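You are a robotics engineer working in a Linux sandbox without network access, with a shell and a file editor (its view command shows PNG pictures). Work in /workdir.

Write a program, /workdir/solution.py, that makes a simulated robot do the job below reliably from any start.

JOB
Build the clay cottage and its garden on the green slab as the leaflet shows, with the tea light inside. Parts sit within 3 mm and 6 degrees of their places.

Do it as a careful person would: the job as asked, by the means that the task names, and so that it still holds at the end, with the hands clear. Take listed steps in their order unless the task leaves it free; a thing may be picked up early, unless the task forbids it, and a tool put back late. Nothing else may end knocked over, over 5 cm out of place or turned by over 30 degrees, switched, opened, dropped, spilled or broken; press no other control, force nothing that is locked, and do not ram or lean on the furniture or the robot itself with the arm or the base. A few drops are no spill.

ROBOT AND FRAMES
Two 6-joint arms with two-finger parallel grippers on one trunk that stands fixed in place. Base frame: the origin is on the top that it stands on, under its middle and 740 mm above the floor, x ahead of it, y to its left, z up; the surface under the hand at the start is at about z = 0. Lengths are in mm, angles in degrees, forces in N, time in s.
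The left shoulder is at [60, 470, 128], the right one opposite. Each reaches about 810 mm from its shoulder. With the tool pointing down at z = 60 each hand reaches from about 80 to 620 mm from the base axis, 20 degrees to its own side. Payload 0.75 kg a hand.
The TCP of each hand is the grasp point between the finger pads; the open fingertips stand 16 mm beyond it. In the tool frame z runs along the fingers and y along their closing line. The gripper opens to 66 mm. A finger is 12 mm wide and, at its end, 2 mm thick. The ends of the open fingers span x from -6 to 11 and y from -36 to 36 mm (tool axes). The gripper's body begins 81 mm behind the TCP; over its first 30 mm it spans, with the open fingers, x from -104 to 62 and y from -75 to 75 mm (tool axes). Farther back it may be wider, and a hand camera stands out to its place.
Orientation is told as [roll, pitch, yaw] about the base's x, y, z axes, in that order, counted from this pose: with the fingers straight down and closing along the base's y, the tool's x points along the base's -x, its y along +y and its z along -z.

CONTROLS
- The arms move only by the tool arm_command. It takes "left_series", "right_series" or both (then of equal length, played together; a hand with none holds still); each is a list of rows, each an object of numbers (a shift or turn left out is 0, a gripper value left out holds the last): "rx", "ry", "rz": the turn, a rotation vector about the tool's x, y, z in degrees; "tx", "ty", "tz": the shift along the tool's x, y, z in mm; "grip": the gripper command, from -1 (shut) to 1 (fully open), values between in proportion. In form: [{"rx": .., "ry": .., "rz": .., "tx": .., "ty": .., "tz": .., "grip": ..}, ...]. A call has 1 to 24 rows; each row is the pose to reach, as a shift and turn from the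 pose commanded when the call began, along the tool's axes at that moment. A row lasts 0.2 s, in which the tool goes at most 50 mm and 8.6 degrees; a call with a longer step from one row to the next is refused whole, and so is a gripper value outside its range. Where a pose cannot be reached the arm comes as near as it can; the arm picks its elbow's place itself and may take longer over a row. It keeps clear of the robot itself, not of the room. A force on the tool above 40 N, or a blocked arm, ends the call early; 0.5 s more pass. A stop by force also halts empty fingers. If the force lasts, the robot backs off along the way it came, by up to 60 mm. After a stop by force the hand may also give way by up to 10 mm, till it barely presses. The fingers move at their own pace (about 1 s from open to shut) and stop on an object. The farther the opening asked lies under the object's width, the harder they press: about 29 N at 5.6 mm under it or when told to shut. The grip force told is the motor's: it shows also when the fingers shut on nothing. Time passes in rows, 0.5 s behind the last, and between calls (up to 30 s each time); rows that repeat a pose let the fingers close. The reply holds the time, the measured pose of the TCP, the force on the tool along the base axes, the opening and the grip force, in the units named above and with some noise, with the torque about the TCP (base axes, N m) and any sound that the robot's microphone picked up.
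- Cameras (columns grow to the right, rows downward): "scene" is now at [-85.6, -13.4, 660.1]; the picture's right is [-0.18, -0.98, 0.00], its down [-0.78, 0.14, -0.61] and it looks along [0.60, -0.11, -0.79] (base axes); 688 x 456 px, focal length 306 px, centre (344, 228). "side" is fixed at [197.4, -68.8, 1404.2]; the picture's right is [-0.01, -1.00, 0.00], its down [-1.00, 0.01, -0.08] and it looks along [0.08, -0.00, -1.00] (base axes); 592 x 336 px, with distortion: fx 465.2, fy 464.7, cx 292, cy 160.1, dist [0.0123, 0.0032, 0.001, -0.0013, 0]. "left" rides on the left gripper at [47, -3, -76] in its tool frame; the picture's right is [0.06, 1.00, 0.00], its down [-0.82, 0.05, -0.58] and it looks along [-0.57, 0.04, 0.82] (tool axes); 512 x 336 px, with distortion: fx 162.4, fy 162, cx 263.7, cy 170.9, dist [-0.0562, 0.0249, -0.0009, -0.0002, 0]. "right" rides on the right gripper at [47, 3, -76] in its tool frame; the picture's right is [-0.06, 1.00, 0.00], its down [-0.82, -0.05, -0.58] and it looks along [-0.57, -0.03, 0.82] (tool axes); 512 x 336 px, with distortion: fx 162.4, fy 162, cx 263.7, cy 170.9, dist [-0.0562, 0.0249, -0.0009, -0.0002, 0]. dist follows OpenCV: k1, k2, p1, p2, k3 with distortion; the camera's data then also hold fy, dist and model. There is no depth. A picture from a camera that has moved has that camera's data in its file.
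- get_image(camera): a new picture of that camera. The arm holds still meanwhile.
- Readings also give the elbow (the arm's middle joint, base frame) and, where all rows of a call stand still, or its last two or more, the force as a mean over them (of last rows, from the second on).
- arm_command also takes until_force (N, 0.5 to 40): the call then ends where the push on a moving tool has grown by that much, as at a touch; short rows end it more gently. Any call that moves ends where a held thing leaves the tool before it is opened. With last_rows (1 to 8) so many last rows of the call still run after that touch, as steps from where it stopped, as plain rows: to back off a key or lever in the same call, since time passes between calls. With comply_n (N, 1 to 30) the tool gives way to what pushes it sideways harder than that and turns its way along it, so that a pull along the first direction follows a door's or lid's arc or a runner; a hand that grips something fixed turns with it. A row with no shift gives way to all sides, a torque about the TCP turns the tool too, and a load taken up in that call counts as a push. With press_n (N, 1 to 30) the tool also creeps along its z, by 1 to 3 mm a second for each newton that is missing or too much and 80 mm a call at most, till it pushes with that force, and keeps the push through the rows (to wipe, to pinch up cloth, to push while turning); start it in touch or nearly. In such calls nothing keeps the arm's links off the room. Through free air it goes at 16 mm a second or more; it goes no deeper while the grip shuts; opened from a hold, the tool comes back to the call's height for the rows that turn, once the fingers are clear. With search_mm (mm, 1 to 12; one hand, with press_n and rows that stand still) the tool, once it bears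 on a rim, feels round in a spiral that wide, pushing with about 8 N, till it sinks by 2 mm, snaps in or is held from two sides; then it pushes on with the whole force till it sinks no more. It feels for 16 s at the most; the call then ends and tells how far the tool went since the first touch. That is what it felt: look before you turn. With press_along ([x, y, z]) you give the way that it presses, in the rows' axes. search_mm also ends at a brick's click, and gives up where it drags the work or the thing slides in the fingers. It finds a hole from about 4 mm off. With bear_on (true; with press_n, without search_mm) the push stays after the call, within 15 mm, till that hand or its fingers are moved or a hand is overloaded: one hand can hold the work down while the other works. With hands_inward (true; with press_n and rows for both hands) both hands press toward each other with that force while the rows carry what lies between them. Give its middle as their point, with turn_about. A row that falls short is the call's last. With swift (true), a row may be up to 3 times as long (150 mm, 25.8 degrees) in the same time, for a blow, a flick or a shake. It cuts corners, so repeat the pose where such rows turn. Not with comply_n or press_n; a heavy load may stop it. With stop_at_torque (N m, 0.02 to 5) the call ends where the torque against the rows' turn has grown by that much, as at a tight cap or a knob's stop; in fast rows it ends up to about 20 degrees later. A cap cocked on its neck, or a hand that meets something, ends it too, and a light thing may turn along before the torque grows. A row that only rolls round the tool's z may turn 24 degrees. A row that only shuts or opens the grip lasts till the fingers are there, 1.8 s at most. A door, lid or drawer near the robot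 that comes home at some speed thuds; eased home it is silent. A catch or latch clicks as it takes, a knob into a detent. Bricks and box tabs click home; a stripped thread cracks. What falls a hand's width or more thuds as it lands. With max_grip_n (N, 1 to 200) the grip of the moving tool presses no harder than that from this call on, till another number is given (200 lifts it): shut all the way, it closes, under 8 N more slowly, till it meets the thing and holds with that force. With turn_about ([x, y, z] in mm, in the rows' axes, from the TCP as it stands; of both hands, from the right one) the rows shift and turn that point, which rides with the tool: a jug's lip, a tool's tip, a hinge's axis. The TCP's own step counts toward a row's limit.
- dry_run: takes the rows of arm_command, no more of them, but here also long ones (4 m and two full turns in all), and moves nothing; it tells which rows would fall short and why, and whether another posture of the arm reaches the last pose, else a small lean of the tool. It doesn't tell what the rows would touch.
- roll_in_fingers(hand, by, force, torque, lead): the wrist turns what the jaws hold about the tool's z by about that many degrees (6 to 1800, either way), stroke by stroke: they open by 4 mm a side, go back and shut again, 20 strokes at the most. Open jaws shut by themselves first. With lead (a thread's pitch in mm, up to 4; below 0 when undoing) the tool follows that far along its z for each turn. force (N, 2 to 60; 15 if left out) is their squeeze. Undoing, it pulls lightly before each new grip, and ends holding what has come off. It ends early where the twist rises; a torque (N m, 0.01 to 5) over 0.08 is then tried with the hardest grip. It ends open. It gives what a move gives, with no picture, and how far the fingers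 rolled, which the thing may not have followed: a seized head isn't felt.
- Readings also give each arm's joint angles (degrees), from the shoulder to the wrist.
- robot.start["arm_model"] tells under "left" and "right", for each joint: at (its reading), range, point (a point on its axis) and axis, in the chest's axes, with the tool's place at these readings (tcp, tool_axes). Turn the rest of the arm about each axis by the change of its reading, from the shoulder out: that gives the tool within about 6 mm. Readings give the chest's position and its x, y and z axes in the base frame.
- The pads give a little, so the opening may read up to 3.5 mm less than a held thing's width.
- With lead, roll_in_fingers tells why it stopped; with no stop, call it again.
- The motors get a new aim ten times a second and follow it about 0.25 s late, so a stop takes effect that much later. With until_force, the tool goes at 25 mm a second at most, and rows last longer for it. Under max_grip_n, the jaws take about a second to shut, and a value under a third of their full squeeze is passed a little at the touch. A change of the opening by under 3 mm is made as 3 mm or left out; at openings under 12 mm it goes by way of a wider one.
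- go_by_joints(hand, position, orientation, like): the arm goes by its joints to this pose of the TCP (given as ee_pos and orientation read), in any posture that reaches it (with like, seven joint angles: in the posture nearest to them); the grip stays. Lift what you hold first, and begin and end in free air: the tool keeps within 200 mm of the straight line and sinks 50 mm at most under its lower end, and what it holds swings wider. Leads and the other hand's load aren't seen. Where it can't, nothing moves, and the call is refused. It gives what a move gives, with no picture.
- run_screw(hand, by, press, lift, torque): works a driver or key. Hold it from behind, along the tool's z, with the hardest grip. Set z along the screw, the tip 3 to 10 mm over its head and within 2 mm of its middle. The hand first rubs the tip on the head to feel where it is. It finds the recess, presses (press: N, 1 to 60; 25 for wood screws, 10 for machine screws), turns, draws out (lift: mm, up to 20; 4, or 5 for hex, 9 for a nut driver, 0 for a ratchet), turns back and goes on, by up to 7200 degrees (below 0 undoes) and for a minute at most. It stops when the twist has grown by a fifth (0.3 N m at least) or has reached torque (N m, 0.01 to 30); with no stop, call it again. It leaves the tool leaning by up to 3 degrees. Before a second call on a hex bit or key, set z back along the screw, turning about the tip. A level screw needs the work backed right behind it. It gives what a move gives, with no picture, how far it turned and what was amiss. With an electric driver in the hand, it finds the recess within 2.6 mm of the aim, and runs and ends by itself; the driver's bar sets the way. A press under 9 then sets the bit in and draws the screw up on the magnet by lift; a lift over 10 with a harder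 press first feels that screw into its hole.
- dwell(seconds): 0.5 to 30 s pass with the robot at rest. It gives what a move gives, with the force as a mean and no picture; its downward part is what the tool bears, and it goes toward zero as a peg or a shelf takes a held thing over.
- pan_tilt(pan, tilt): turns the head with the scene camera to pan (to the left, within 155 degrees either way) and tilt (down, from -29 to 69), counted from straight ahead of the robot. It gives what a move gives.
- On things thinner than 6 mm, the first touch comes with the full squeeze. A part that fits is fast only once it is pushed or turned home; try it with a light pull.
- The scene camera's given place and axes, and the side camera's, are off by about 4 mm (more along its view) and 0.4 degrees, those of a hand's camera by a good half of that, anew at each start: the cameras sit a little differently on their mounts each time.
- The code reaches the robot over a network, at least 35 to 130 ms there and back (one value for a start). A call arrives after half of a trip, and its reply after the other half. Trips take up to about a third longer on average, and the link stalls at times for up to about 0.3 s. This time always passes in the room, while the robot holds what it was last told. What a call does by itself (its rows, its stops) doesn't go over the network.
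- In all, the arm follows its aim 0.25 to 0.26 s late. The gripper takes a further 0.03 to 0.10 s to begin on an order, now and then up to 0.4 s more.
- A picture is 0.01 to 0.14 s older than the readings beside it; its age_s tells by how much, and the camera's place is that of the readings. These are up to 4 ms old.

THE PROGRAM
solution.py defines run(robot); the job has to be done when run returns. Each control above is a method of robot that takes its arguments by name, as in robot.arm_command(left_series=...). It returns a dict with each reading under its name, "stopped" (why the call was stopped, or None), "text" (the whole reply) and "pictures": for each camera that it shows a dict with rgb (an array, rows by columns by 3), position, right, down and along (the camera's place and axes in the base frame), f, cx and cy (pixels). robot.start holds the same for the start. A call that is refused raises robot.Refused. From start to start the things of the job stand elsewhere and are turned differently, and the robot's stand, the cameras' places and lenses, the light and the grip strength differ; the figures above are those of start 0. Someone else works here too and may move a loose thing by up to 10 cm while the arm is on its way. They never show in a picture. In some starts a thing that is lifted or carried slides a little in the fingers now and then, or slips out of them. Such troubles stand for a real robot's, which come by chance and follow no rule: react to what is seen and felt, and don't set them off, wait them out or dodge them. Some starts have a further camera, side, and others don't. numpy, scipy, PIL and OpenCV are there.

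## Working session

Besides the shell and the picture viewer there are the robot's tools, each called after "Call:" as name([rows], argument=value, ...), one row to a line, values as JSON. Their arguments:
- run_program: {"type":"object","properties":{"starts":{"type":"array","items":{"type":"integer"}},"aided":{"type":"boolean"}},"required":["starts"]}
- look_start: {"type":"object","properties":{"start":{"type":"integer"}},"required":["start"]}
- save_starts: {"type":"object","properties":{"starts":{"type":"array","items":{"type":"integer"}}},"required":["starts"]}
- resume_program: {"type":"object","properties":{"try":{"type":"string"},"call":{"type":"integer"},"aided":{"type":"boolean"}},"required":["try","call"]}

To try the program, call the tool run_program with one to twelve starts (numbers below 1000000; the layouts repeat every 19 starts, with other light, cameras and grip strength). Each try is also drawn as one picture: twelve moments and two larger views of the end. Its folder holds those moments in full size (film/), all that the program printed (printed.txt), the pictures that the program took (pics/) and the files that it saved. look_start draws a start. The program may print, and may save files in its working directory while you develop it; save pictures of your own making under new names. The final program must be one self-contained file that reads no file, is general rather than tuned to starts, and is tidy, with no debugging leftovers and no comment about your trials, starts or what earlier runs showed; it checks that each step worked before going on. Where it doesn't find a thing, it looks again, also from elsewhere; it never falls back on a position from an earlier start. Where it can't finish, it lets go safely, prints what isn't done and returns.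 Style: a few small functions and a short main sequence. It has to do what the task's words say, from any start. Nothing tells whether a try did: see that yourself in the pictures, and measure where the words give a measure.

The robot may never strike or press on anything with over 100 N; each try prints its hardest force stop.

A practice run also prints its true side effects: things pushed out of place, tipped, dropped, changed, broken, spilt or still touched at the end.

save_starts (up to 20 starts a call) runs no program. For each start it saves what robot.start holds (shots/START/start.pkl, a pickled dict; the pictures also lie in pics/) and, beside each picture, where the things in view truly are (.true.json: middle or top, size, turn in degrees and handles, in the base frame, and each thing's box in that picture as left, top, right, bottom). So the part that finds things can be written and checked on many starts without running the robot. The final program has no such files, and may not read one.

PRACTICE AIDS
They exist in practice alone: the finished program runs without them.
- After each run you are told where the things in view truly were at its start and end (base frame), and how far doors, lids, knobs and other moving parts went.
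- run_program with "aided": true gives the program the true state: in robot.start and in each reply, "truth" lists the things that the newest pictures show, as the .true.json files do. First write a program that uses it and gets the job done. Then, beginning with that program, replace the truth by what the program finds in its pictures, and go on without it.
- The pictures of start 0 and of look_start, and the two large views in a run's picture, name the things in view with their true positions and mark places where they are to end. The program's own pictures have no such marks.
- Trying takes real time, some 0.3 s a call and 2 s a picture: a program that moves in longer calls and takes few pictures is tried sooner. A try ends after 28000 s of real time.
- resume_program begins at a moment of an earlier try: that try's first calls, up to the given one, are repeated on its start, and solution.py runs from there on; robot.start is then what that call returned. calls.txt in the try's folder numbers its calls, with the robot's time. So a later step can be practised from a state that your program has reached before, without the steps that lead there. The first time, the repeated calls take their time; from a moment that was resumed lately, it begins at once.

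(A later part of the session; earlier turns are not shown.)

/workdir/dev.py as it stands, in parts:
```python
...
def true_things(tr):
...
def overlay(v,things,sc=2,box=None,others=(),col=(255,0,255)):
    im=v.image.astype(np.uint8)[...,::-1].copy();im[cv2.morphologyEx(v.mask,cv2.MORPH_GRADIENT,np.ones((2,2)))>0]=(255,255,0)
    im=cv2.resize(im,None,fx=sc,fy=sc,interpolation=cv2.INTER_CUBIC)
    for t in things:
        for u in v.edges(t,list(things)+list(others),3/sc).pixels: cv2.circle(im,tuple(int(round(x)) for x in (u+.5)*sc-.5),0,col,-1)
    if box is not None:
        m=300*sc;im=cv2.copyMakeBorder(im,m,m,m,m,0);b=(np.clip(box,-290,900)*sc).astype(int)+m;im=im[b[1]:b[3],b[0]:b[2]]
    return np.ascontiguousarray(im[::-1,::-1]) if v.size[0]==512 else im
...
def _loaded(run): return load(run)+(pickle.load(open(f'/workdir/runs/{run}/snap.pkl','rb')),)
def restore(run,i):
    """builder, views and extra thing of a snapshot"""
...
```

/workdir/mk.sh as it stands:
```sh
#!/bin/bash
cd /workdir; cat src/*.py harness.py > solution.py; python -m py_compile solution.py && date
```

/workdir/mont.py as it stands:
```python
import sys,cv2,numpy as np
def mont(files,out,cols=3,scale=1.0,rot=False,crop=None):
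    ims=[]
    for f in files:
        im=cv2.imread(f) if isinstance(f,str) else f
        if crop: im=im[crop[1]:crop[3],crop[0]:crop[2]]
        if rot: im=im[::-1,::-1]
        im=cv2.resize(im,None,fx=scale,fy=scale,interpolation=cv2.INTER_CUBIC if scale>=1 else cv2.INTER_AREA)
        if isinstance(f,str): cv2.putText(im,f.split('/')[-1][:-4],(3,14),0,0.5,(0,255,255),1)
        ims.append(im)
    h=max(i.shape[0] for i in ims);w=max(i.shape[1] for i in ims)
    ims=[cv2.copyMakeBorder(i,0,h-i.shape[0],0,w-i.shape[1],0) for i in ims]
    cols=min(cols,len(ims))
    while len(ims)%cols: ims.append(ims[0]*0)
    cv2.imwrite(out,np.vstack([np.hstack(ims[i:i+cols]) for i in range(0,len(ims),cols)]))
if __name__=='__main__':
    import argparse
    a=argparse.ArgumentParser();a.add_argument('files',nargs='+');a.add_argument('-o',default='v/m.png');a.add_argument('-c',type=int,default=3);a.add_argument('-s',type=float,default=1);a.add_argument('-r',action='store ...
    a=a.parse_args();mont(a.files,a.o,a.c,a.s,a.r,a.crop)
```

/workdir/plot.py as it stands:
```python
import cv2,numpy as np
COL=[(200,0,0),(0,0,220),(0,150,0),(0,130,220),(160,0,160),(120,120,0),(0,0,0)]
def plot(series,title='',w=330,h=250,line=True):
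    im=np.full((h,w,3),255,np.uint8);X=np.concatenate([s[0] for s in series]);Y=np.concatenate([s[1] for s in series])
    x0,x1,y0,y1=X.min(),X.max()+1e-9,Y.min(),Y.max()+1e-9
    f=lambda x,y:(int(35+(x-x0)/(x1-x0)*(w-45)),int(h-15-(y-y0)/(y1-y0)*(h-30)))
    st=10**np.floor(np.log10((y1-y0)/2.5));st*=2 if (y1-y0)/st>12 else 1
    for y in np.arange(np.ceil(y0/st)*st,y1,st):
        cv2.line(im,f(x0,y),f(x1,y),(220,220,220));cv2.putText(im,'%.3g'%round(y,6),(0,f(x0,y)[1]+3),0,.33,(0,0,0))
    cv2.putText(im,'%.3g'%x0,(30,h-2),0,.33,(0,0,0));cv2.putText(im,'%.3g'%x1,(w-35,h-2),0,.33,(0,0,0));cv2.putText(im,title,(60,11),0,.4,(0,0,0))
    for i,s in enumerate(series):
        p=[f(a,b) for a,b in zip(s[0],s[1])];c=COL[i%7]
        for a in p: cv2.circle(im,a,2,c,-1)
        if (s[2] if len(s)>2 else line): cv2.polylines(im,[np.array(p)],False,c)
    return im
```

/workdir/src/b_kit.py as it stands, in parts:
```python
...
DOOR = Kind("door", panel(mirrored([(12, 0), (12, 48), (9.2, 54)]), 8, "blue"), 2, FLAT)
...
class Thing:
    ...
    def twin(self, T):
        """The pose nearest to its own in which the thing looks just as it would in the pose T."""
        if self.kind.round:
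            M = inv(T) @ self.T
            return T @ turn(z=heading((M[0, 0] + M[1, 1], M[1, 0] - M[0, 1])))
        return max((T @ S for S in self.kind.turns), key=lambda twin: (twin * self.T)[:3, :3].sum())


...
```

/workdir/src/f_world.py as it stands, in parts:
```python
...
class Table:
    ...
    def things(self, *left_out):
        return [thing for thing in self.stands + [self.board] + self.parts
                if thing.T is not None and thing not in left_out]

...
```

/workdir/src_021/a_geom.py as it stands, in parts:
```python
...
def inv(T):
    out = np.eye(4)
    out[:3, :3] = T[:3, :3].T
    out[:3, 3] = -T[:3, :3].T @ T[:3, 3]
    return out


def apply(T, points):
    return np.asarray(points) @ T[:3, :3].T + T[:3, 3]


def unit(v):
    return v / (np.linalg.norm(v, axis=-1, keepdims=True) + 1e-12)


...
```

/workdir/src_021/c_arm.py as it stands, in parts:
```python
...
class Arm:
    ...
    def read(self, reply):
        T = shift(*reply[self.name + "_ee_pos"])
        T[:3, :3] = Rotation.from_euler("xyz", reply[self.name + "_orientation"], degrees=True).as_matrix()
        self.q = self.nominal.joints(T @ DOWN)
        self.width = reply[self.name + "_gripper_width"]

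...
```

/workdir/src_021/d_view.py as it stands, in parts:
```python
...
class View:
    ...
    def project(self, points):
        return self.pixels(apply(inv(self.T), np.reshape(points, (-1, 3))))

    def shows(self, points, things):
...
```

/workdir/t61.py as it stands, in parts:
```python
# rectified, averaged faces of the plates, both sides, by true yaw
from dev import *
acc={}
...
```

View /workdir/v/m.png

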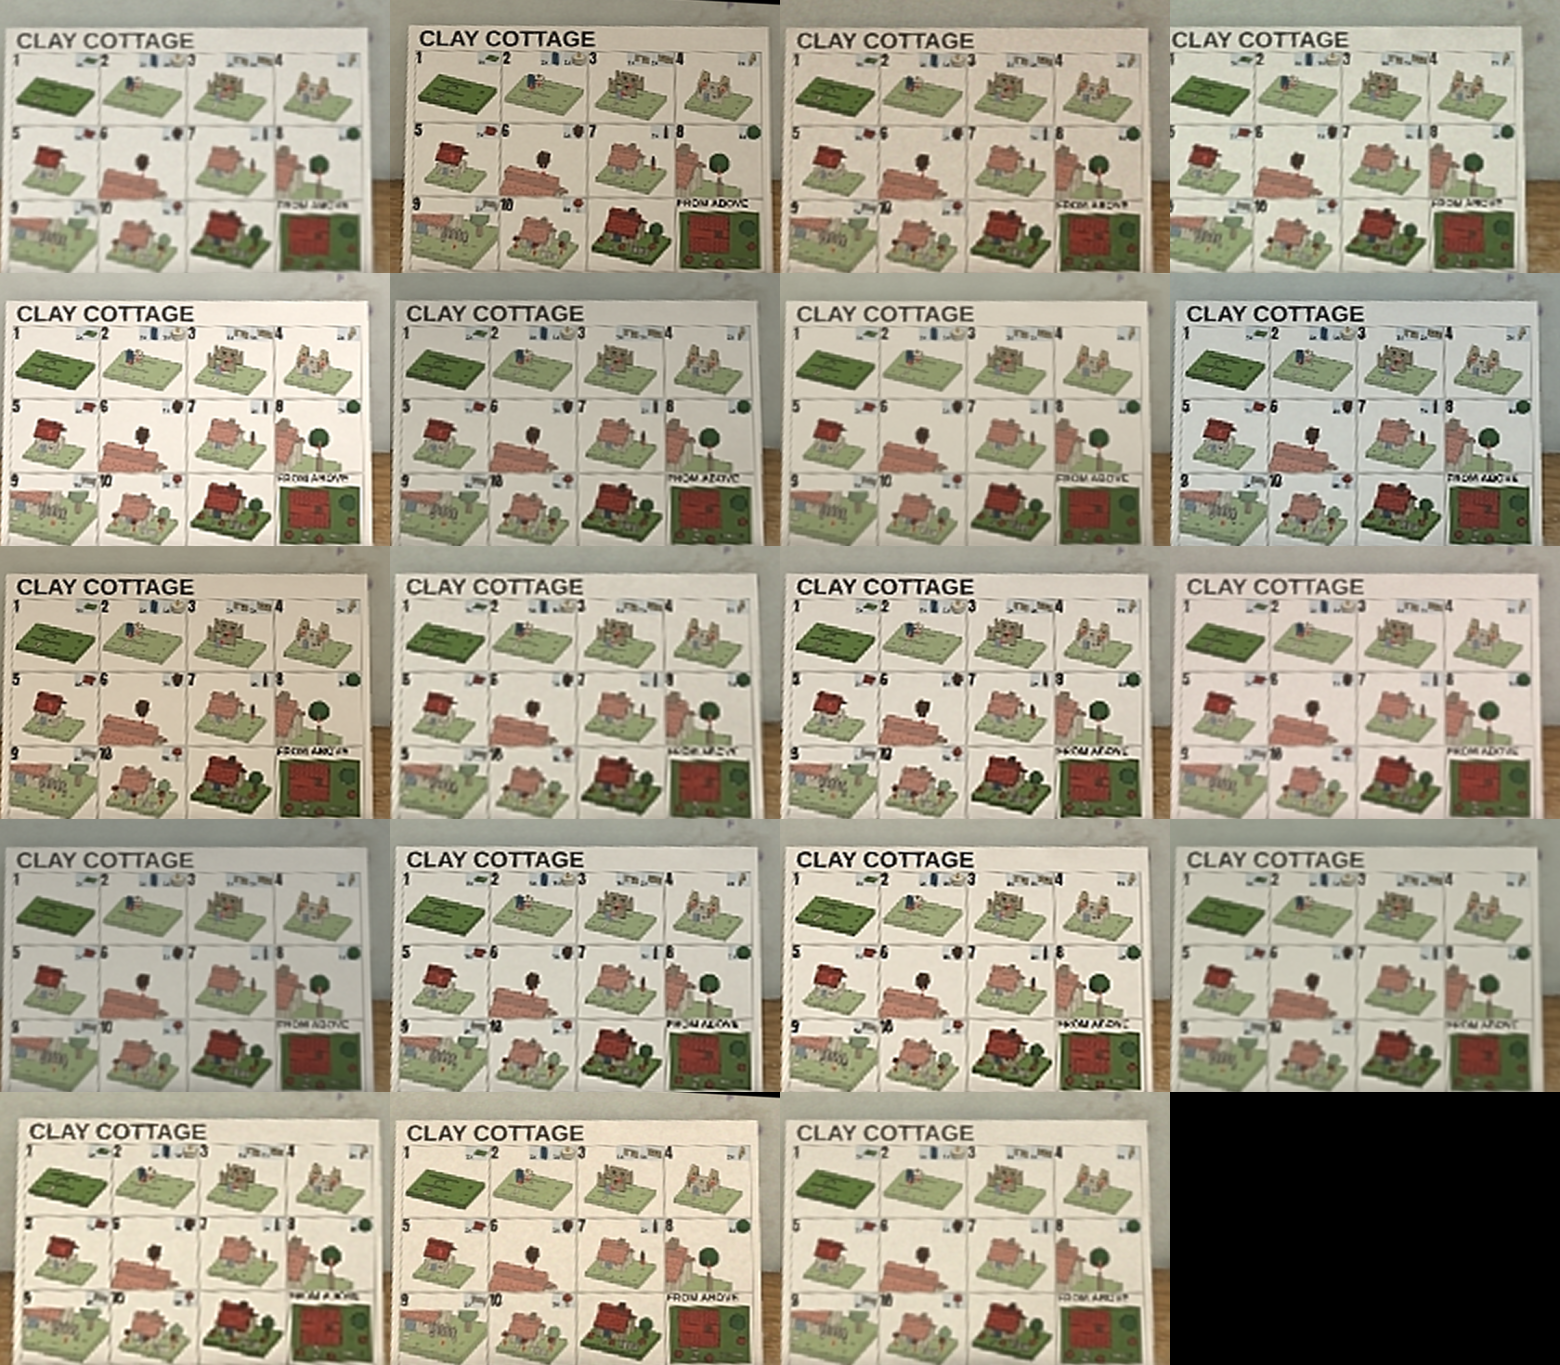

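```bash
cd /workdir && sed -i 's/^from dev import \*/from dev import *\nfrom dev import _loaded/' t61.py && time python t61.py
```

```text
real	6m19.150s
user	10m9.077s
sys	1m20.740s
```

View /workdir/v/m.png

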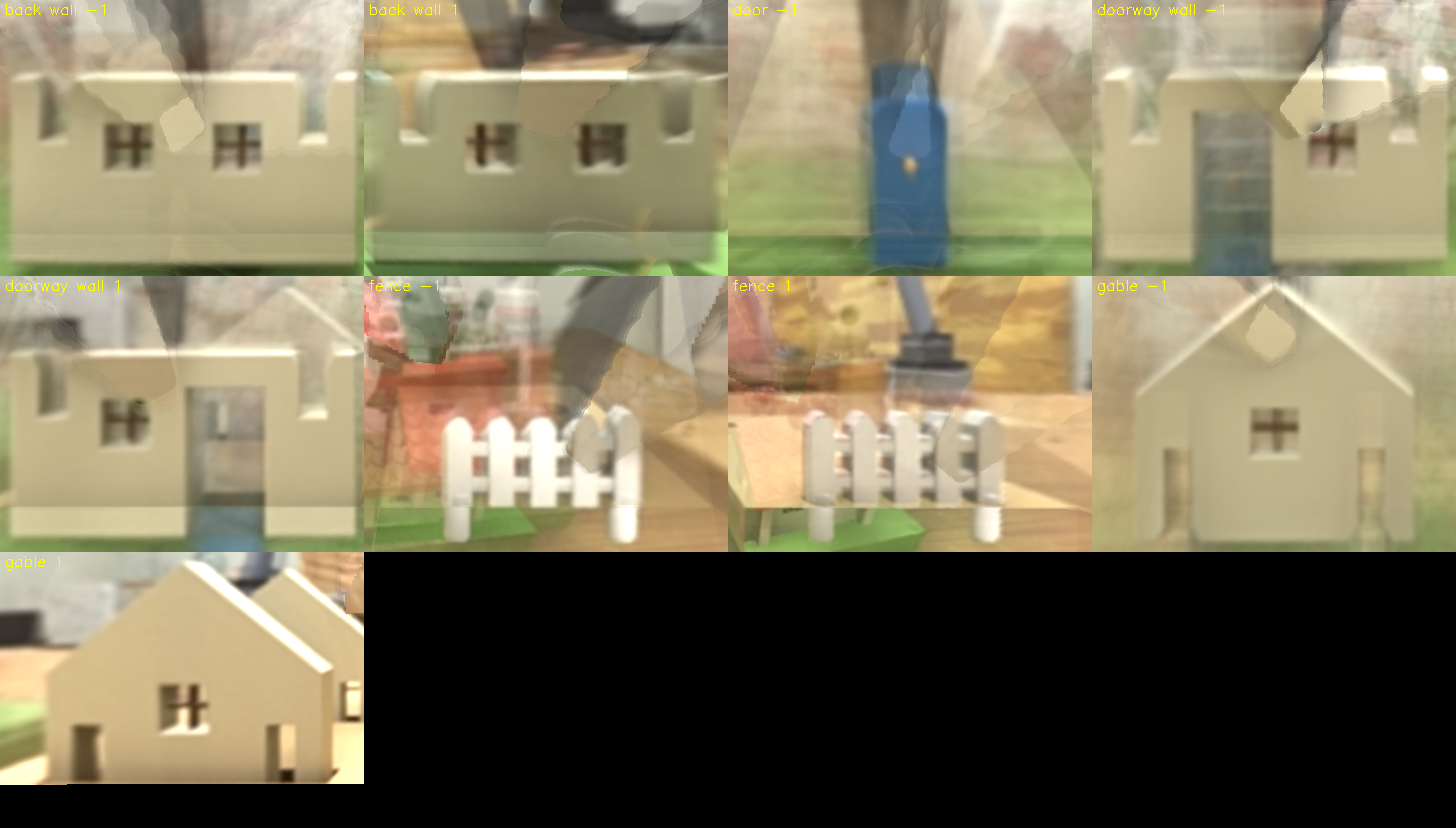

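```bash
cd /workdir && cat > t62.py <<'EOF'
from dev import *
from dev import _loaded
C=[]
for run in ('022_start137','022_start139','022_start142','022_start150','022_start144'):
    s,L,S=_loaded(run)
    for i,sn in enumerate(S):
        D=[T for n,T in sn['things'] if n=='door'][0]
        if D is None: continue
        for k,(m,VT,balls,q) in enumerate(sn['views']):
            tt=[t for t in true_things(L[m[0]][2].get('truth') or []) if t.kind is DOOR]
            if not tt or q is None: continue
            T=tt[0].twin(D);eye=apply(inv(T),VT[:3,3])-DOOR.solid.middle
            if eye[1]>0: C.append((unit(eye)[1]/np.linalg.norm(eye)**2,run,i,k,T))
C.sort(key=lambda c:-c[0]);ims=[];seen=set()
for w,run,i,k,T in C[:60]:
    if (run,i//6) in seen: continue
    seen.add((run,i//6));B,V,x=restore(run,i);v=V[k];c=v.project(apply(T,DOOR.solid.middle))[0].round()
    ims.append(overlay(v,[],3,np.r_[c-50,c+50]))
    if len(ims)==5: break
mont(ims,'v/m.png',5)
EOF
python t62.py
```

```text
Traceback (most recent call last):
  File "/workdir/t62.py", line 20, in <module>
    mont(ims,'v/m.png',5)
    ~~~~^^^^^^^^^^^^^^^^^
  File "/workdir/mont.py", line 8, in mont
    im=cv2.resize(im,None,fx=scale,fy=scale,interpolation=cv2.INTER_CUBIC if scale>=1 else cv2.INTER_AREA)
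cv2.error: OpenCV(4.12.0) /io/opencv/modules/imgproc/src/resize.cpp:4208: error: (-215:Assertion failed) !ssize.empty() in function 'resize'
```

View /workdir/v/m.png

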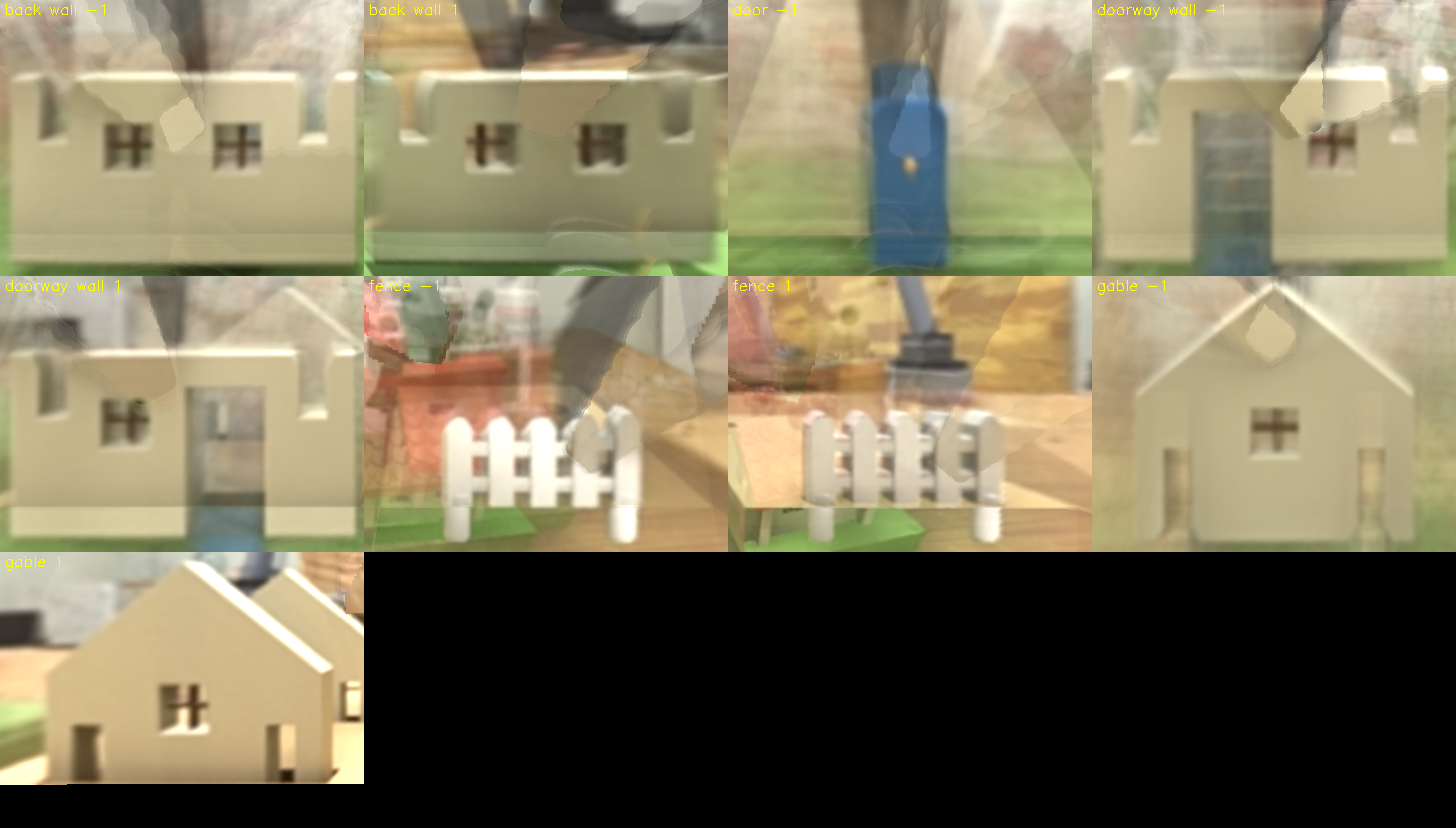

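```bash
cd /workdir && python - <<'EOF'
s=open('t62.py').read()
s=s.replace("for w,run,i,k,T in C[:60]:","for w,run,i,k,T in C[:400]:")
s=s.replace("seen.add((run,i//6));B,V,x=restore(run,i);v=V[k];","B,V,x=restore(run,i);v=V[k];P=apply(T,[(0,6,z) for z in (25,32,38)])\n    if apply(inv(v.T),P)[0,2]<30 or not v.shows(P,[t for t in B.table.things() if t.kind is not DOOR]).all(): continue\n    seen.add((run,i//6));print(run,i,k);")
open('t62.py','w').write(s)
EOF
python t62.py
```

```text
022_start137 116 0
022_start137 131 0
022_start139 114 0
022_start137 113 0
022_start139 113 0
```

View /workdir/v/m.png

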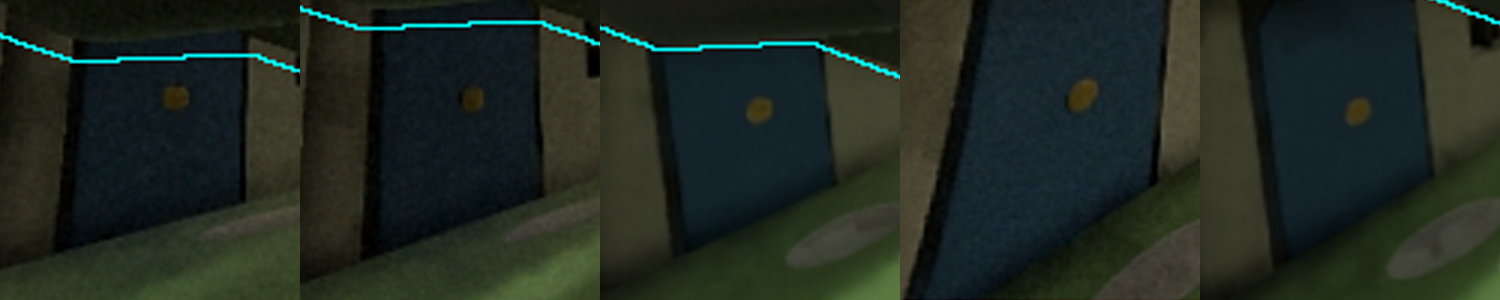

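```bash
cd /workdir && for r in runs/01[3-9]* runs/02[12]*; do awk -v r=$(basename $r) '/FILL/{f=$4" "$5} /TEXT.*left the tool/{print r, f, $1, $4,$5,$6} /TROUBLE.*(not in the|has moved|shifted in|not where|not to be made)/{print r, f, $0}' $r/notes.txt 2>/dev/null | head -4; done | cut -c1-120; echo; cat drops.py; cat dr.py
```

```text
013_start6 toadstool  [1078] TROUBLE the toadstool is not where it was seen
013_start6 toadstool  [1089] TROUBLE the toadstool is not where it was seen
013_start7 tea light [85] TROUBLE the tea light is not where it was seen
017_start22 crown  [618] TROUBLE the crown is not where it was seen
017_start23 chimney  [990] TROUBLE the chimney is not where it was seen
017_start23 chimney  [1005] TROUBLE the chimney has moved
017_start23 chimney  [1017] TROUBLE the chimney is not where it was seen
017_start23 chimney  [1027] TROUBLE the chimney is not where it was seen
018_start54 roof  [363] TROUBLE the roof is not where it was seen
018_start54 chimney  [459] TROUBLE the chimney is not where it was seen
019_start46 door  [141] TROUBLE the door is not where it was seen
019_start46 door  [156] TROUBLE the door is not where it was seen
019_start46 door  [167] TROUBLE the door is not where it was seen
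019_start46 door  [220] TROUBLE the door is not where it was seen
019_start47 toadstool  [710] TROUBLE the toadstool has shifted in the fingers
019_start61 doorway wall [228] in row 8
021_start119 roof  [362] in row 6
021_start120 chimney  [422] TROUBLE the chimney is not where it was seen
021_start122 roof  [365] in row 8
021_start126 roof  [378] TROUBLE the roof is not where it was seen
021_start129 chimney  [402] TROUBLE the chimney is not where it was seen
021_start129 chimney  [421] TROUBLE the chimney is not where it was seen
021_start129 chimney  [440] TROUBLE the chimney is not where it was seen
021_start129 chimney  [500] TROUBLE the chimney is not where it was seen
022_start135 tea light [102] TROUBLE the tea light is not where it was seen
022_start149 toadstool  [565] TROUBLE the toadstool has moved
022_start151 toadstool  [669] TROUBLE the toadstool is not where it was seen



# ---- development: deliberate drops
_rng = None; _TODO = set()
_lift0, _fill0, _run1 = Builder.lift, Builder.fill, run
def _lift(self, arm, rise):
    _lift0(self, arm, rise)
    if arm.held.kind in _TODO and not getattr(arm.held, 'dropped', 0):
        arm.held.dropped = 1; a = _rng.uniform(0, 6.3); r = _rng.uniform(5, 14)
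        arm.glide(nudged(arm.tool, np.r_[r * np.cos(a), r * np.sin(a), _rng.uniform(0, 10), _rng.normal(size=3) * 4]))
        note("#### DROP", arm.held.kind.name)
        arm.grip(arm.width + 14); arm.glide(shift(z=35) @ arm.tool); arm.grip(0); arm.feel()
def _fill(self, seat):
    if seat.kind in _TODO:
        try: _fill0(self, seat)
        except Trouble as e:
            note("#### GAVE UP", e); self.finish(); self.table.built[seat] = Thing(seat.kind, seat.T)
    else: self.table.built[seat] = None
Builder.lift, Builder.fill, Lookout.review = _lift, _fill, lambda self: None
print = lambda *a: None
def run(robot):
    global _rng
    _rng = np.random.default_rng(int(10 * abs(sum(robot.start['left_ee_pos']))))
    _TODO.update([[DOOR, FRONT, BACK], [DOOR, GABLE, LIGHT], [TRUNK, CROWN, FENCE, TOADSTOOL]][_rng.integers(3)])
    _run1(robot)
"""dr.py run..: what came of the deliberate drops"""
import sys,re
for r in sys.argv[1:]:
    r=r.split('/')[-1];o='';on=False
    for l in open(f'runs/{r}/notes.txt'):
        if '#### DROP' in l: o+='\n'+r[9:]+' '+l.strip().replace('#### DROP ','')+':';on=True
        if not on: continue
        if '] locate' in l: m=re.search(r'\) (\S+) (\S+) from.*(#\d+)',l);o+=' L%d/%s%s'%(float(m[1]),m[2],m[3])
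        if '] route' in l: o+=' '+re.sub(r'\[\d+\]| \(.*?\)| seat| route','',l.strip()).replace('right ','r').replace('left ','l').strip()
        if 'TROUBLE' in l: o+=' !'+l.split('TROUBLE')[1].strip()[-18:].replace(' ','_')
        if 'inspect' in l: o+=' IN';on=False
        if 'GAVE UP' in l: o+=' GAVE UP';on=False
    print(o.strip())
```

```bash
cd /workdir && sed -i 's/_TODO.update(.*/_TODO.update([[FRONT, BACK], [BACK, FRONT, GABLE]][_rng.integers(2)])/; s/uniform(5, 14)/uniform(2, 10)/' drops.py && ./mk.sh && cat drops.py >> solution.py
```

```text
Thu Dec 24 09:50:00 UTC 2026
```

Call:
run_program(starts=[152,153,155,156,157,160,161,164], aided=true)

```text
start 152: the program ran to its end; ended at 1427 s after 547 calls; force stops 0; side effects: none; picture: runs/023_start152/film.png
truly, at the start (base frame, mm): green clay garden slab middle [401.0, -7.0, 19.0], turned -96.0 degrees; battery tea light middle [268.0, 23.0, 26.0], turned -106.0 degrees; cottage back wall middle [476.0, 230.0, 46.0], turned -90.0 degrees; cottage doorway wall middle [421.0, 230.0, 46.0], turned -90.0 degrees; blue clay door middle [256.0, 230.0, 42.0], turned -90.0 degrees; cottage gable wall middle [366.0, 230.0, 57.0], turned -90.0 degrees; cottage gable wall middle [311.0, 230.0, 57.0], turned -90.0 degrees; red clay roof middle [456.0, -210.0, 41.0], turned -90.0 degrees; square clay chimney middle [534.0, -340.0, 25.0], turned 136.0 degrees; clay tree trunk middle [446.0, -385.0, 44.0], turned -90.0 degrees; clay tree crown middle [341.0, -200.0, 30.0], turned -90.0 degrees; white clay fence middle [381.0, -355.0, 36.0], turned -90.0 degrees; red clay toadstool middle [220.0, -264.0, 27.0], turned 65.0 degrees; red clay toadstool middle [176.0, -380.0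, 18.0], turned 153.0 degrees; red clay toadstool middle [171.0, -231.0, 18.0], turned -147.0 degrees; slab rack middle [371.0, 230.0, 18.0], turned -90.0 degrees
truly, at the end (base frame, mm): green clay garden slab middle [401.0, -7.0, 19.0], turned -96.0 degrees; battery tea light middle [268.0, 23.0, 26.0], turned -106.0 degrees; cottage back wall middle [522.0, 218.0, 24.0], turned -93.0 degrees; cottage doorway wall middle [391.0, 25.0, 49.0], turned -96.0 degrees; blue clay door middle [256.0, 230.0, 42.0], turned -90.0 degrees; cottage gable wall middle [419.0, -21.0, 71.0], turned 174.0 degrees; cottage gable wall middle [427.0, 63.0, 71.0], turned -6.0 degrees; red clay roof middle [456.0, -210.0, 41.0], turned -90.0 degrees; square clay chimney middle [534.0, -340.0, 25.0], turned 136.0 degrees; clay tree trunk middle [446.0, -385.0, 44.0], turned -90.0 degrees; clay tree crown middle [341.0, -200.0, 30.0], turned -90.0 degrees; white clay fence middle [381.0, -355.0, 36.0], turned -90.0 degrees; red clay toadstool middle [220.0, -264.0, 27.0], turned 65.0 degrees; red clay toadstool middle [176.0, -380.0, 18.0], turned 153.0 degrees; red clay toadstool middle [171.0, -231.0, 18.0], turned -147.0 degrees; garden pieces block middle [361.0, -355.0, 18.0], turned -90.0 degrees

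start 153: the program ran to its end; ended at 841 s after 408 calls; force stops 0; side effects: none; picture: runs/023_start153/film.png
truly, at the start (base frame, mm): green clay garden slab middle [361.0, 0.0, 19.0], turned -90.0 degrees; battery tea light middle [111.0, -113.0, 17.0], turned 173.0 degrees; cottage back wall middle [476.0, 230.0, 46.0], turned -90.0 degrees; cottage doorway wall middle [421.0, 230.0, 46.0], turned -90.0 degrees; blue clay door middle [256.0, 230.0, 42.0], turned -90.0 degrees; cottage gable wall middle [366.0, 230.0, 57.0], turned -90.0 degrees; cottage gable wall middle [311.0, 230.0, 57.0], turned -90.0 degrees; red clay roof middle [456.0, -210.0, 41.0], turned -90.0 degrees; square clay chimney middle [498.0, -341.0, 25.0], turned 131.0 degrees; clay tree trunk middle [446.0, -385.0, 44.0], turned -90.0 degrees; clay tree crown middle [341.0, -200.0, 30.0], turned -90.0 degrees; white clay fence middle [381.0, -355.0, 36.0], turned -90.0 degrees; red clay toadstool middle [231.0, -189.0, 27.0], turned 133.0 degrees; red clay toadstool middle [183.0, -382.0, 18.0], turned 33.0 degrees; red clay toadstool middle [194.0, -287.0, 18.0], turned 105.0 degrees; slab rack middle [371.0, 230.0, 18.0], turned -90.0 degrees
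truly, at the end (base frame, mm): green clay garden slab middle [361.0, 0.0, 19.0], turned -90.0 degrees; battery tea light middle [111.0, -113.0, 17.0], turned 173.0 degrees; cottage back wall middle [411.0, 30.0, 49.0], turned -90.0 degrees; cottage doorway wall middle [347.0, 30.0, 49.0], turned -90.0 degrees; blue clay door middle [256.0, 230.0, 42.0], turned -90.0 degrees; cottage gable wall middle [379.0, 72.0, 71.0], turned -180.0 degrees; cottage gable wall middle [380.0, -13.0, 71.0], turned -180.0 degrees; red clay roof middle [456.0, -210.0, 41.0], turned -90.0 degrees; square clay chimney middle [498.0, -341.0, 25.0], turned 131.0 degrees; clay tree trunk middle [446.0, -385.0, 44.0], turned -90.0 degrees; clay tree crown middle [341.0, -200.0, 30.0], turned -90.0 degrees; white clay fence middle [381.0, -355.0, 36.0], turned -90.0 degrees; red clay toadstool middle [231.0, -189.0, 27.0], turned 133.0 degrees; red clay toadstool middle [183.0, -382.0, 18.0], turned 33.0 degrees; red clay toadstool middle [194.0, -287.0, 18.0], turned 105.0 degrees; garden pieces block middle [361.0, -355.0, 18.0], turned -90.0 degrees

start 155: the program ran to its end; ended at 752 s after 365 calls; force stops 0; side effects: none; picture: runs/023_start155/film.png
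truly, at the start (base frame, mm): green clay garden slab middle [366.0, 16.0, 19.0], turned -14.0 degrees; battery tea light middle [154.0, 42.0, 17.0], turned 178.0 degrees; cottage back wall middle [476.0, 230.0, 46.0], turned -90.0 degrees; cottage doorway wall middle [421.0, 230.0, 46.0], turned -90.0 degrees; blue clay door middle [256.0, 230.0, 42.0], turned -90.0 degrees; cottage gable wall middle [366.0, 230.0, 57.0], turned -90.0 degrees; cottage gable wall middle [311.0, 230.0, 57.0], turned -90.0 degrees; red clay roof middle [467.0, -182.0, 41.0], turned -84.0 degrees; square clay chimney middle [531.0, -301.0, 25.0], turned -117.0 degrees; clay tree trunk middle [446.0, -385.0, 44.0], turned -90.0 degrees; clay tree crown middle [341.0, -200.0, 30.0], turned -90.0 degrees; white clay fence middle [381.0, -355.0, 36.0], turned -90.0 degrees; red clay toadstool middle [136.0, -80.0, 9.0], turned -115.0 degrees; red clay toadstool middle [179.0, -358.0, 18.0], turned -17.0 degrees; red clay toadstool middle [169.0, -193.0, 18.0], turned -21.0 degrees; slab rack middle [371.0, 230.0, 18.0], turned -90.0 degrees
truly, at the end (base frame, mm): green clay garden slab middle [366.0, 16.0, 19.0], turned -14.0 degrees; battery tea light middle [154.0, 42.0, 17.0], turned 178.0 degrees; cottage back wall middle [481.0, 224.0, 58.0], turned -95.0 degrees; cottage doorway wall middle [349.0, 72.0, 49.0], turned -15.0 degrees; blue clay door middle [256.0, 230.0, 42.0], turned -90.0 degrees; cottage gable wall middle [384.0, 30.0, 71.0], turned -104.0 degrees; cottage gable wall middle [300.0, 51.0, 71.0], turned -104.0 degrees; red clay roof middle [467.0, -182.0, 41.0], turned -84.0 degrees; square clay chimney middle [531.0, -301.0, 25.0], turned -117.0 degrees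; clay tree trunk middle [446.0, -385.0, 44.0], turned -90.0 degrees; clay tree crown middle [341.0, -200.0, 30.0], turned -90.0 degrees; white clay fence middle [381.0, -355.0, 36.0], turned -90.0 degrees; red clay toadstool middle [136.0, -80.0, 9.0], turned -115.0 degrees; red clay toadstool middle [179.0, -358.0, 18.0], turned -17.0 degrees; red clay toadstool middle [169.0, -193.0, 18.0], turned -21.0 degrees; garden pieces block middle [361.0, -355.0, 18.0], turned -90.0 degrees

start 156: the program ran to its end; ended at 840 s after 290 calls; force stops 0; side effects: none; picture: runs/023_start156/film.png
truly, at the start (base frame, mm): green clay garden slab middle [385.0, 11.0, 19.0], turned 100.0 degrees; battery tea light middle [116.0, -192.0, 17.0], turned -58.0 degrees; cottage back wall middle [476.0, 230.0, 46.0], turned -90.0 degrees; cottage doorway wall middle [421.0, 230.0, 46.0], turned -90.0 degrees; blue clay door middle [256.0, 230.0, 42.0], turned -90.0 degrees; cottage gable wall middle [366.0, 230.0, 57.0], turned -90.0 degrees; cottage gable wall middle [311.0, 230.0, 57.0], turned -90.0 degrees; red clay roof middle [456.0, -210.0, 41.0], turned -90.0 degrees; square clay chimney middle [555.0, -301.0, 16.0], turned 64.0 degrees; clay tree trunk middle [446.0, -385.0, 44.0], turned -90.0 degrees; clay tree crown middle [341.0, -200.0, 30.0], turned -90.0 degrees; white clay fence middle [381.0, -355.0, 36.0], turned -90.0 degrees; red clay toadstool middle [171.0, -326.0, 18.0], turned 80.0 degrees; red clay toadstool middle [195.0, -441.0, 18.0], turned -145.0 degrees; red clay toadstool middle [199.0, -392.0, 18.0], turned -147.0 degrees; slab rack middle [371.0, 230.0, 18.0], turned -90.0 degrees
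truly, at the end (base frame, mm): green clay garden slab middle [385.0, 11.0, 19.0], turned 100.0 degrees; battery tea light middle [116.0, -192.0, 17.0], turned -58.0 degrees; cottage back wall middle [341.0, -27.0, 49.0], turned -80.0 degrees; cottage doorway wall middle [404.0, -17.0, 49.0], turned 100.0 degrees; blue clay door middle [239.0, 226.0, 42.0], turned -90.0 degrees; cottage gable wall middle [343.0, 227.0, 58.0], turned -90.0 degrees; cottage gable wall middle [294.0, 228.0, 57.0], turned -89.0 degrees; red clay roof middle [456.0, -210.0, 41.0], turned -90.0 degrees; square clay chimney middle [555.0, -301.0, 16.0], turned 64.0 degrees; clay tree trunk middle [446.0, -385.0, 44.0], turned -90.0 degrees; clay tree crown middle [341.0, -200.0, 30.0], turned -90.0 degrees; white clay fence middle [381.0, -355.0, 36.0], turned -90.0 degrees; red clay toadstool middle [171.0, -326.0, 18.0], turned 80.0 degrees; red clay toadstool middle [195.0, -441.0, 18.0], turned -145.0 degrees; red clay toadstool middle [199.0, -392.0, 18.0], turned -147.0 degrees; garden pieces block middle [361.0, -355.0, 18.0], turned -90.0 degrees

start 157: the program ran to its end; ended at 1175 s after 418 calls; force stops 0; side effects: none; picture: runs/023_start157/film.png
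truly, at the start (base frame, mm): green clay garden slab middle [311.0, -50.0, 19.0], turned -90.0 degrees; battery tea light middle [70.0, -131.0, 17.0], turned 130.0 degrees; cottage back wall middle [426.0, 180.0, 46.0], turned -90.0 degrees; cottage doorway wall middle [371.0, 180.0, 46.0], turned -90.0 degrees; blue clay door middle [206.0, 180.0, 42.0], turned -90.0 degrees; cottage gable wall middle [316.0, 180.0, 57.0], turned -90.0 degrees; cottage gable wall middle [261.0, 180.0, 57.0], turned -90.0 degrees; red clay roof middle [406.0, -260.0, 41.0], turned -90.0 degrees; square clay chimney middle [471.0, -388.0, 25.0], turned 56.0 degrees; clay tree trunk middle [396.0, -435.0, 44.0], turned -90.0 degrees; clay tree crown middle [291.0, -250.0, 30.0], turned -90.0 degrees; white clay fence middle [331.0, -405.0, 36.0], turned -90.0 degrees; red clay toadstool middle [148.0, -244.0, 18.0], turned -2.0 degrees; red clay toadstool middle [215.0, -212.0, 27.0], turned 65.0 degrees; red clay toadstool middle [147.0, -342.0, 18.0], turned -105.0 degrees; slab rack middle [321.0, 180.0, 18.0], turned -90.0 degrees
truly, at the end (base frame, mm): green clay garden slab middle [311.0, -50.0, 19.0], turned -90.0 degrees; battery tea light middle [70.0, -131.0, 17.0], turned 130.0 degrees; cottage back wall middle [473.0, 173.0, 23.0], turned -92.0 degrees; cottage doorway wall middle [297.0, -19.0, 49.0], turned -90.0 degrees; blue clay door middle [206.0, 180.0, 42.0], turned -90.0 degrees; cottage gable wall middle [311.0, 180.0, 58.0], turned -90.0 degrees; cottage gable wall middle [261.0, 180.0, 57.0], turned -90.0 degrees; red clay roof middle [406.0, -260.0, 41.0], turned -90.0 degrees; square clay chimney middle [471.0, -388.0, 25.0], turned 56.0 degrees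; clay tree trunk middle [396.0, -435.0, 44.0], turned -90.0 degrees; clay tree crown middle [291.0, -250.0, 30.0], turned -90.0 degrees; white clay fence middle [331.0, -405.0, 36.0], turned -90.0 degrees; red clay toadstool middle [148.0, -244.0, 18.0], turned -2.0 degrees; red clay toadstool middle [215.0, -212.0, 27.0], turned 65.0 degrees; red clay toadstool middle [147.0, -342.0, 18.0], turned -105.0 degrees; garden pieces block middle [311.0, -405.0, 18.0], turned -90.0 degrees

start 160: the program ran to its end; ended at 916 s after 432 calls; force stops 0; side effects: none; picture: runs/023_start160/film.png
truly, at the start (base frame, mm): green clay garden slab middle [418.0, -24.0, 19.0], turned 90.0 degrees; battery tea light middle [268.0, 108.0, 26.0], turned -78.0 degrees; cottage back wall middle [476.0, 230.0, 46.0], turned -90.0 degrees; cottage doorway wall middle [421.0, 230.0, 46.0], turned -90.0 degrees; blue clay door middle [256.0, 230.0, 42.0], turned -90.0 degrees; cottage gable wall middle [366.0, 230.0, 57.0], turned -90.0 degrees; cottage gable wall middle [311.0, 230.0, 57.0], turned -90.0 degrees; red clay roof middle [456.0, -210.0, 41.0], turned -90.0 degrees; square clay chimney middle [510.0, -297.0, 25.0], turned -58.0 degrees; clay tree trunk middle [446.0, -385.0, 44.0], turned -90.0 degrees; clay tree crown middle [341.0, -200.0, 30.0], turned -90.0 degrees; white clay fence middle [381.0, -355.0, 36.0], turned -90.0 degrees; red clay toadstool middle [186.0, -142.0, 18.0], turned -93.0 degrees; red clay toadstool middle [263.0, -229.0, 27.0], turned -71.0 degrees; red clay toadstool middle [186.0, -206.0, 18.0], turned -66.0 degrees; slab rack middle [371.0, 230.0, 18.0], turned -90.0 degrees
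truly, at the end (base frame, mm): green clay garden slab middle [418.0, -24.0, 19.0], turned 90.0 degrees; battery tea light middle [268.0, 108.0, 26.0], turned -77.0 degrees; cottage back wall middle [368.0, -54.0, 49.0], turned -90.0 degrees; cottage doorway wall middle [432.0, -54.0, 49.0], turned 90.0 degrees; blue clay door middle [256.0, 230.0, 42.0], turned -90.0 degrees; cottage gable wall middle [400.0, -96.0, 71.0], turned -180.0 degrees; cottage gable wall middle [400.0, -10.0, 71.0], turned 180.0 degrees; red clay roof middle [456.0, -210.0, 41.0], turned -90.0 degrees; square clay chimney middle [510.0, -297.0, 25.0], turned -58.0 degrees; clay tree trunk middle [446.0, -385.0, 44.0], turned -90.0 degrees; clay tree crown middle [341.0, -200.0, 30.0], turned -90.0 degrees; white clay fence middle [381.0, -355.0, 36.0], turned -90.0 degrees; red clay toadstool middle [186.0, -142.0, 18.0], turned -93.0 degrees; red clay toadstool middle [263.0, -229.0, 27.0], turned -71.0 degrees; red clay toadstool middle [186.0, -206.0, 18.0], turned -66.0 degrees; garden pieces block middle [361.0, -355.0, 18.0], turned -90.0 degrees

start 161: the program ran to its end; ended at 520 s after 228 calls; force stops 0; side effects: none; picture: runs/023_start161/film.png
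truly, at the start (base frame, mm): green clay garden slab middle [357.0, -35.0, 19.0], turned 107.0 degrees; battery tea light middle [108.0, -10.0, 17.0], turned 177.0 degrees; cottage back wall middle [426.0, 180.0, 46.0], turned -90.0 degrees; cottage doorway wall middle [371.0, 180.0, 46.0], turned -90.0 degrees; blue clay door middle [206.0, 180.0, 42.0], turned -90.0 degrees; cottage gable wall middle [316.0, 180.0, 57.0], turned -90.0 degrees; cottage gable wall middle [261.0, 180.0, 57.0], turned -90.0 degrees; red clay roof middle [406.0, -260.0, 41.0], turned -90.0 degrees; square clay chimney middle [518.0, -322.0, 16.0], turned -130.0 degrees; clay tree trunk middle [396.0, -435.0, 44.0], turned -90.0 degrees; clay tree crown middle [291.0, -250.0, 30.0], turned -90.0 degrees; white clay fence middle [331.0, -405.0, 36.0], turned -90.0 degrees; red clay toadstool middle [151.0, -181.0, 18.0], turned 105.0 degrees; red clay toadstool middle [115.0, -362.0, 18.0], turned -84.0 degrees; red clay toadstool middle [132.0, -228.0, 13.0], turned -80.0 degrees; garden pieces block middle [311.0, -405.0, 18.0], turned -90.0 degrees
truly, at the end (base frame, mm): green clay garden slab middle [357.0, -35.0, 19.0], turned 107.0 degrees; battery tea light middle [108.0, -10.0, 17.0], turned 177.0 degrees; cottage back wall middle [318.0, -79.0, 49.0], turned -73.0 degrees; cottage doorway wall middle [379.0, -60.0, 49.0], turned 107.0 degrees; blue clay door middle [206.0, 180.0, 42.0], turned -90.0 degrees; cottage gable wall middle [316.0, 180.0, 57.0], turned -90.0 degrees; cottage gable wall middle [261.0, 180.0, 57.0], turned -90.0 degrees; red clay roof middle [406.0, -260.0, 41.0], turned -90.0 degrees; square clay chimney middle [518.0, -322.0, 16.0], turned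 -130.0 degrees; clay tree trunk middle [396.0, -435.0, 44.0], turned -90.0 degrees; clay tree crown middle [291.0, -250.0, 30.0], turned -90.0 degrees; white clay fence middle [331.0, -405.0, 36.0], turned -90.0 degrees; red clay toadstool middle [151.0, -181.0, 18.0], turned 105.0 degrees; red clay toadstool middle [115.0, -362.0, 18.0], turned -84.0 degrees; red clay toadstool middle [132.0, -228.0, 13.0], turned -80.0 degrees; garden pieces block middle [311.0, -405.0, 18.0], turned -90.0 degrees

start 164: the program ran to its end; ended at 885 s after 407 calls; force stops 0; side effects: none; picture: runs/023_start164/film.png
truly, at the start (base frame, mm): green clay garden slab middle [401.0, -31.0, 19.0], turned -173.0 degrees; battery tea light middle [172.0, 4.0, 17.0], turned -134.0 degrees; cottage back wall middle [476.0, 180.0, 46.0], turned -90.0 degrees; cottage doorway wall middle [421.0, 180.0, 46.0], turned -90.0 degrees; blue clay door middle [256.0, 180.0, 42.0], turned -90.0 degrees; cottage gable wall middle [366.0, 180.0, 57.0], turned -90.0 degrees; cottage gable wall middle [311.0, 180.0, 57.0], turned -90.0 degrees; red clay roof middle [467.0, -223.0, 41.0], turned -103.0 degrees; square clay chimney middle [417.0, -513.0, 16.0], turned 26.0 degrees; clay tree trunk middle [446.0, -435.0, 44.0], turned -90.0 degrees; clay tree crown middle [341.0, -250.0, 30.0], turned -90.0 degrees; white clay fence middle [381.0, -405.0, 36.0], turned -90.0 degrees; red clay toadstool middle [230.0, -105.0, 27.0], turned 69.0 degrees; red clay toadstool middle [229.0, -315.0, 27.0], turned -143.0 degrees; red clay toadstool middle [188.0, -347.0, 18.0], turned 4.0 degrees; slab rack middle [371.0, 180.0, 18.0], turned -90.0 degrees
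truly, at the end (base frame, mm): green clay garden slab middle [401.0, -31.0, 19.0], turned -173.0 degrees; battery tea light middle [172.0, 4.0, 17.0], turned -134.0 degrees; cottage back wall middle [438.0, -76.0, 49.0], turned -173.0 degrees; cottage doorway wall middle [429.0, -13.0, 49.0], turned -173.0 degrees; blue clay door middle [255.0, 180.0, 42.0], turned -90.0 degrees; cottage gable wall middle [476.0, -40.0, 71.0], turned -83.0 degrees; cottage gable wall middle [391.0, -51.0, 71.0], turned -82.0 degrees; red clay roof middle [467.0, -223.0, 41.0], turned -103.0 degrees; square clay chimney middle [417.0, -513.0, 16.0], turned 26.0 degrees; clay tree trunk middle [446.0, -435.0, 44.0], turned -90.0 degrees; clay tree crown middle [341.0, -250.0, 30.0], turned -90.0 degrees; white clay fence middle [381.0, -405.0, 36.0], turned -90.0 degrees; red clay toadstool middle [230.0, -105.0, 27.0], turned 69.0 degrees; red clay toadstool middle [229.0, -315.0, 27.0], turned -143.0 degrees; red clay toadstool middle [188.0, -347.0, 18.0], turned 4.0 degrees; garden pieces block middle [361.0, -405.0, 18.0], turned -90.0 degrees
```

```bash
cd /workdir && ./mk.sh; python dr.py runs/023* | cut -c1-420
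```

```text
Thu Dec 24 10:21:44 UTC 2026
152 [94] back wall: !t_in_the_left_hand L32/0.29#7 !_where_it_was_seen L39/0.26#9 !_where_it_was_seen L92/0.34#11 !_where_it_was_seen L33/0.25#13 !_where_it_was_seen L35/0.20#15 !_where_it_was_seen L34/0.25#17 !_where_it_was_seen L38/0.23#19 !_where_it_was_seen L72/0.22#21 !_where_it_was_seen L19/0.38#23 !_where_it_was_seen L8/0.30#25 !_where_it_was_seen L63/0.23#27 !_where_it_was_seen GAVE UP
152 [328] doorway wall: !t_in_the_left_hand L0/0.62#32 l15 IN
152 [401] gable: !t_in_the_left_hand L89/0.79#45 l90 > r30 IN
152 [493] gable: !t_in_the_left_hand L0/0.73#60 l15 IN
153 [94] back wall: !t_in_the_left_hand L0/0.51#7 l30 IN
153 [160] doorway wall: !t_in_the_left_hand L89/0.74#18 l70 IN
153 [259] gable: !t_in_the_left_hand L0/0.72#36 l50
153 [284] gable: !t_in_the_left_hand L0/0.75#39 l-15 IN
155 [93] doorway wall: !t_in_the_left_hand L0/0.67#7 l30 IN
155 [168] back wall: !t_in_the_left_hand L1/0.44#20 l30 IN
155 [240] gable: !t_in_the_left_hand L0/0.68#31 l30 IN
155 [310] gable: !t_in_the_left_hand L0/0.73#44 l0 IN
156 [96] back wall: !t_in_the_left_hand L0/0.54#7 l30 IN
156 [164] doorway wall: !t_in_the_left_hand L38/0.19#18 !_where_it_was_seen L89/0.76#20 l-90 > r30 !_the_measured_one) L84/0.28#23 !_where_it_was_seen L66/0.25#25 !_where_it_was_seen L89/0.76#27 l-90 > r30 IN
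157 [98] back wall: !t_in_the_left_hand L57/0.28#7 !_where_it_was_seen L3/0.27#9 !_where_it_was_seen L4/0.27#11 !_where_it_was_seen L11/0.25#13 !_where_it_was_seen L28/0.29#15 !_where_it_was_seen L41/0.24#17 !_where_it_was_seen L57/0.27#19 !_where_it_was_seen L89/0.23#21 !_where_it_was_seen L41/0.30#23 !_where_it_was_seen L35/0.45#25 r30 !ack_wall_has_moved L22/0.24#28 !_where_it_was_seen GAVE UP
157 [335] doorway wall: !t_in_the_left_hand L3/0.29#33 !_where_it_was_seen L70/0.74#35 l-90 > r15 IN
160 [97] doorway wall: !t_in_the_left_hand L69/0.72#7 l-90 > r30 IN
160 [189] back wall: !t_in_the_left_hand L0/0.53#22 l15 IN
160 [256] gable: !_in_the_right_hand L38/0.29#33 !_where_it_was_seen L45/0.70#35 l-90 > r15 IN
160 [358] gable: !t_in_the_left_hand L89/0.81#50 l90 > r40 IN
161 [100] back wall: !t_in_the_left_hand L0/0.61#7 l15 IN
161 [169] doorway wall: !t_in_the_left_hand L11/0.55#18 l40 IN
164 [100] back wall: !_in_the_right_hand L89/0.73#7 l-90 > r15 IN
164 [184] doorway wall: !t_in_the_left_hand L40/0.22#20 !_where_it_was_seen L68/0.76#22 l-90 > r15 IN
164 [285] gable: !t_in_the_left_hand L0/0.76#37 l50 IN
164 [355] gable: !t_in_the_left_hand L0/0.76#50 l50 IN
```

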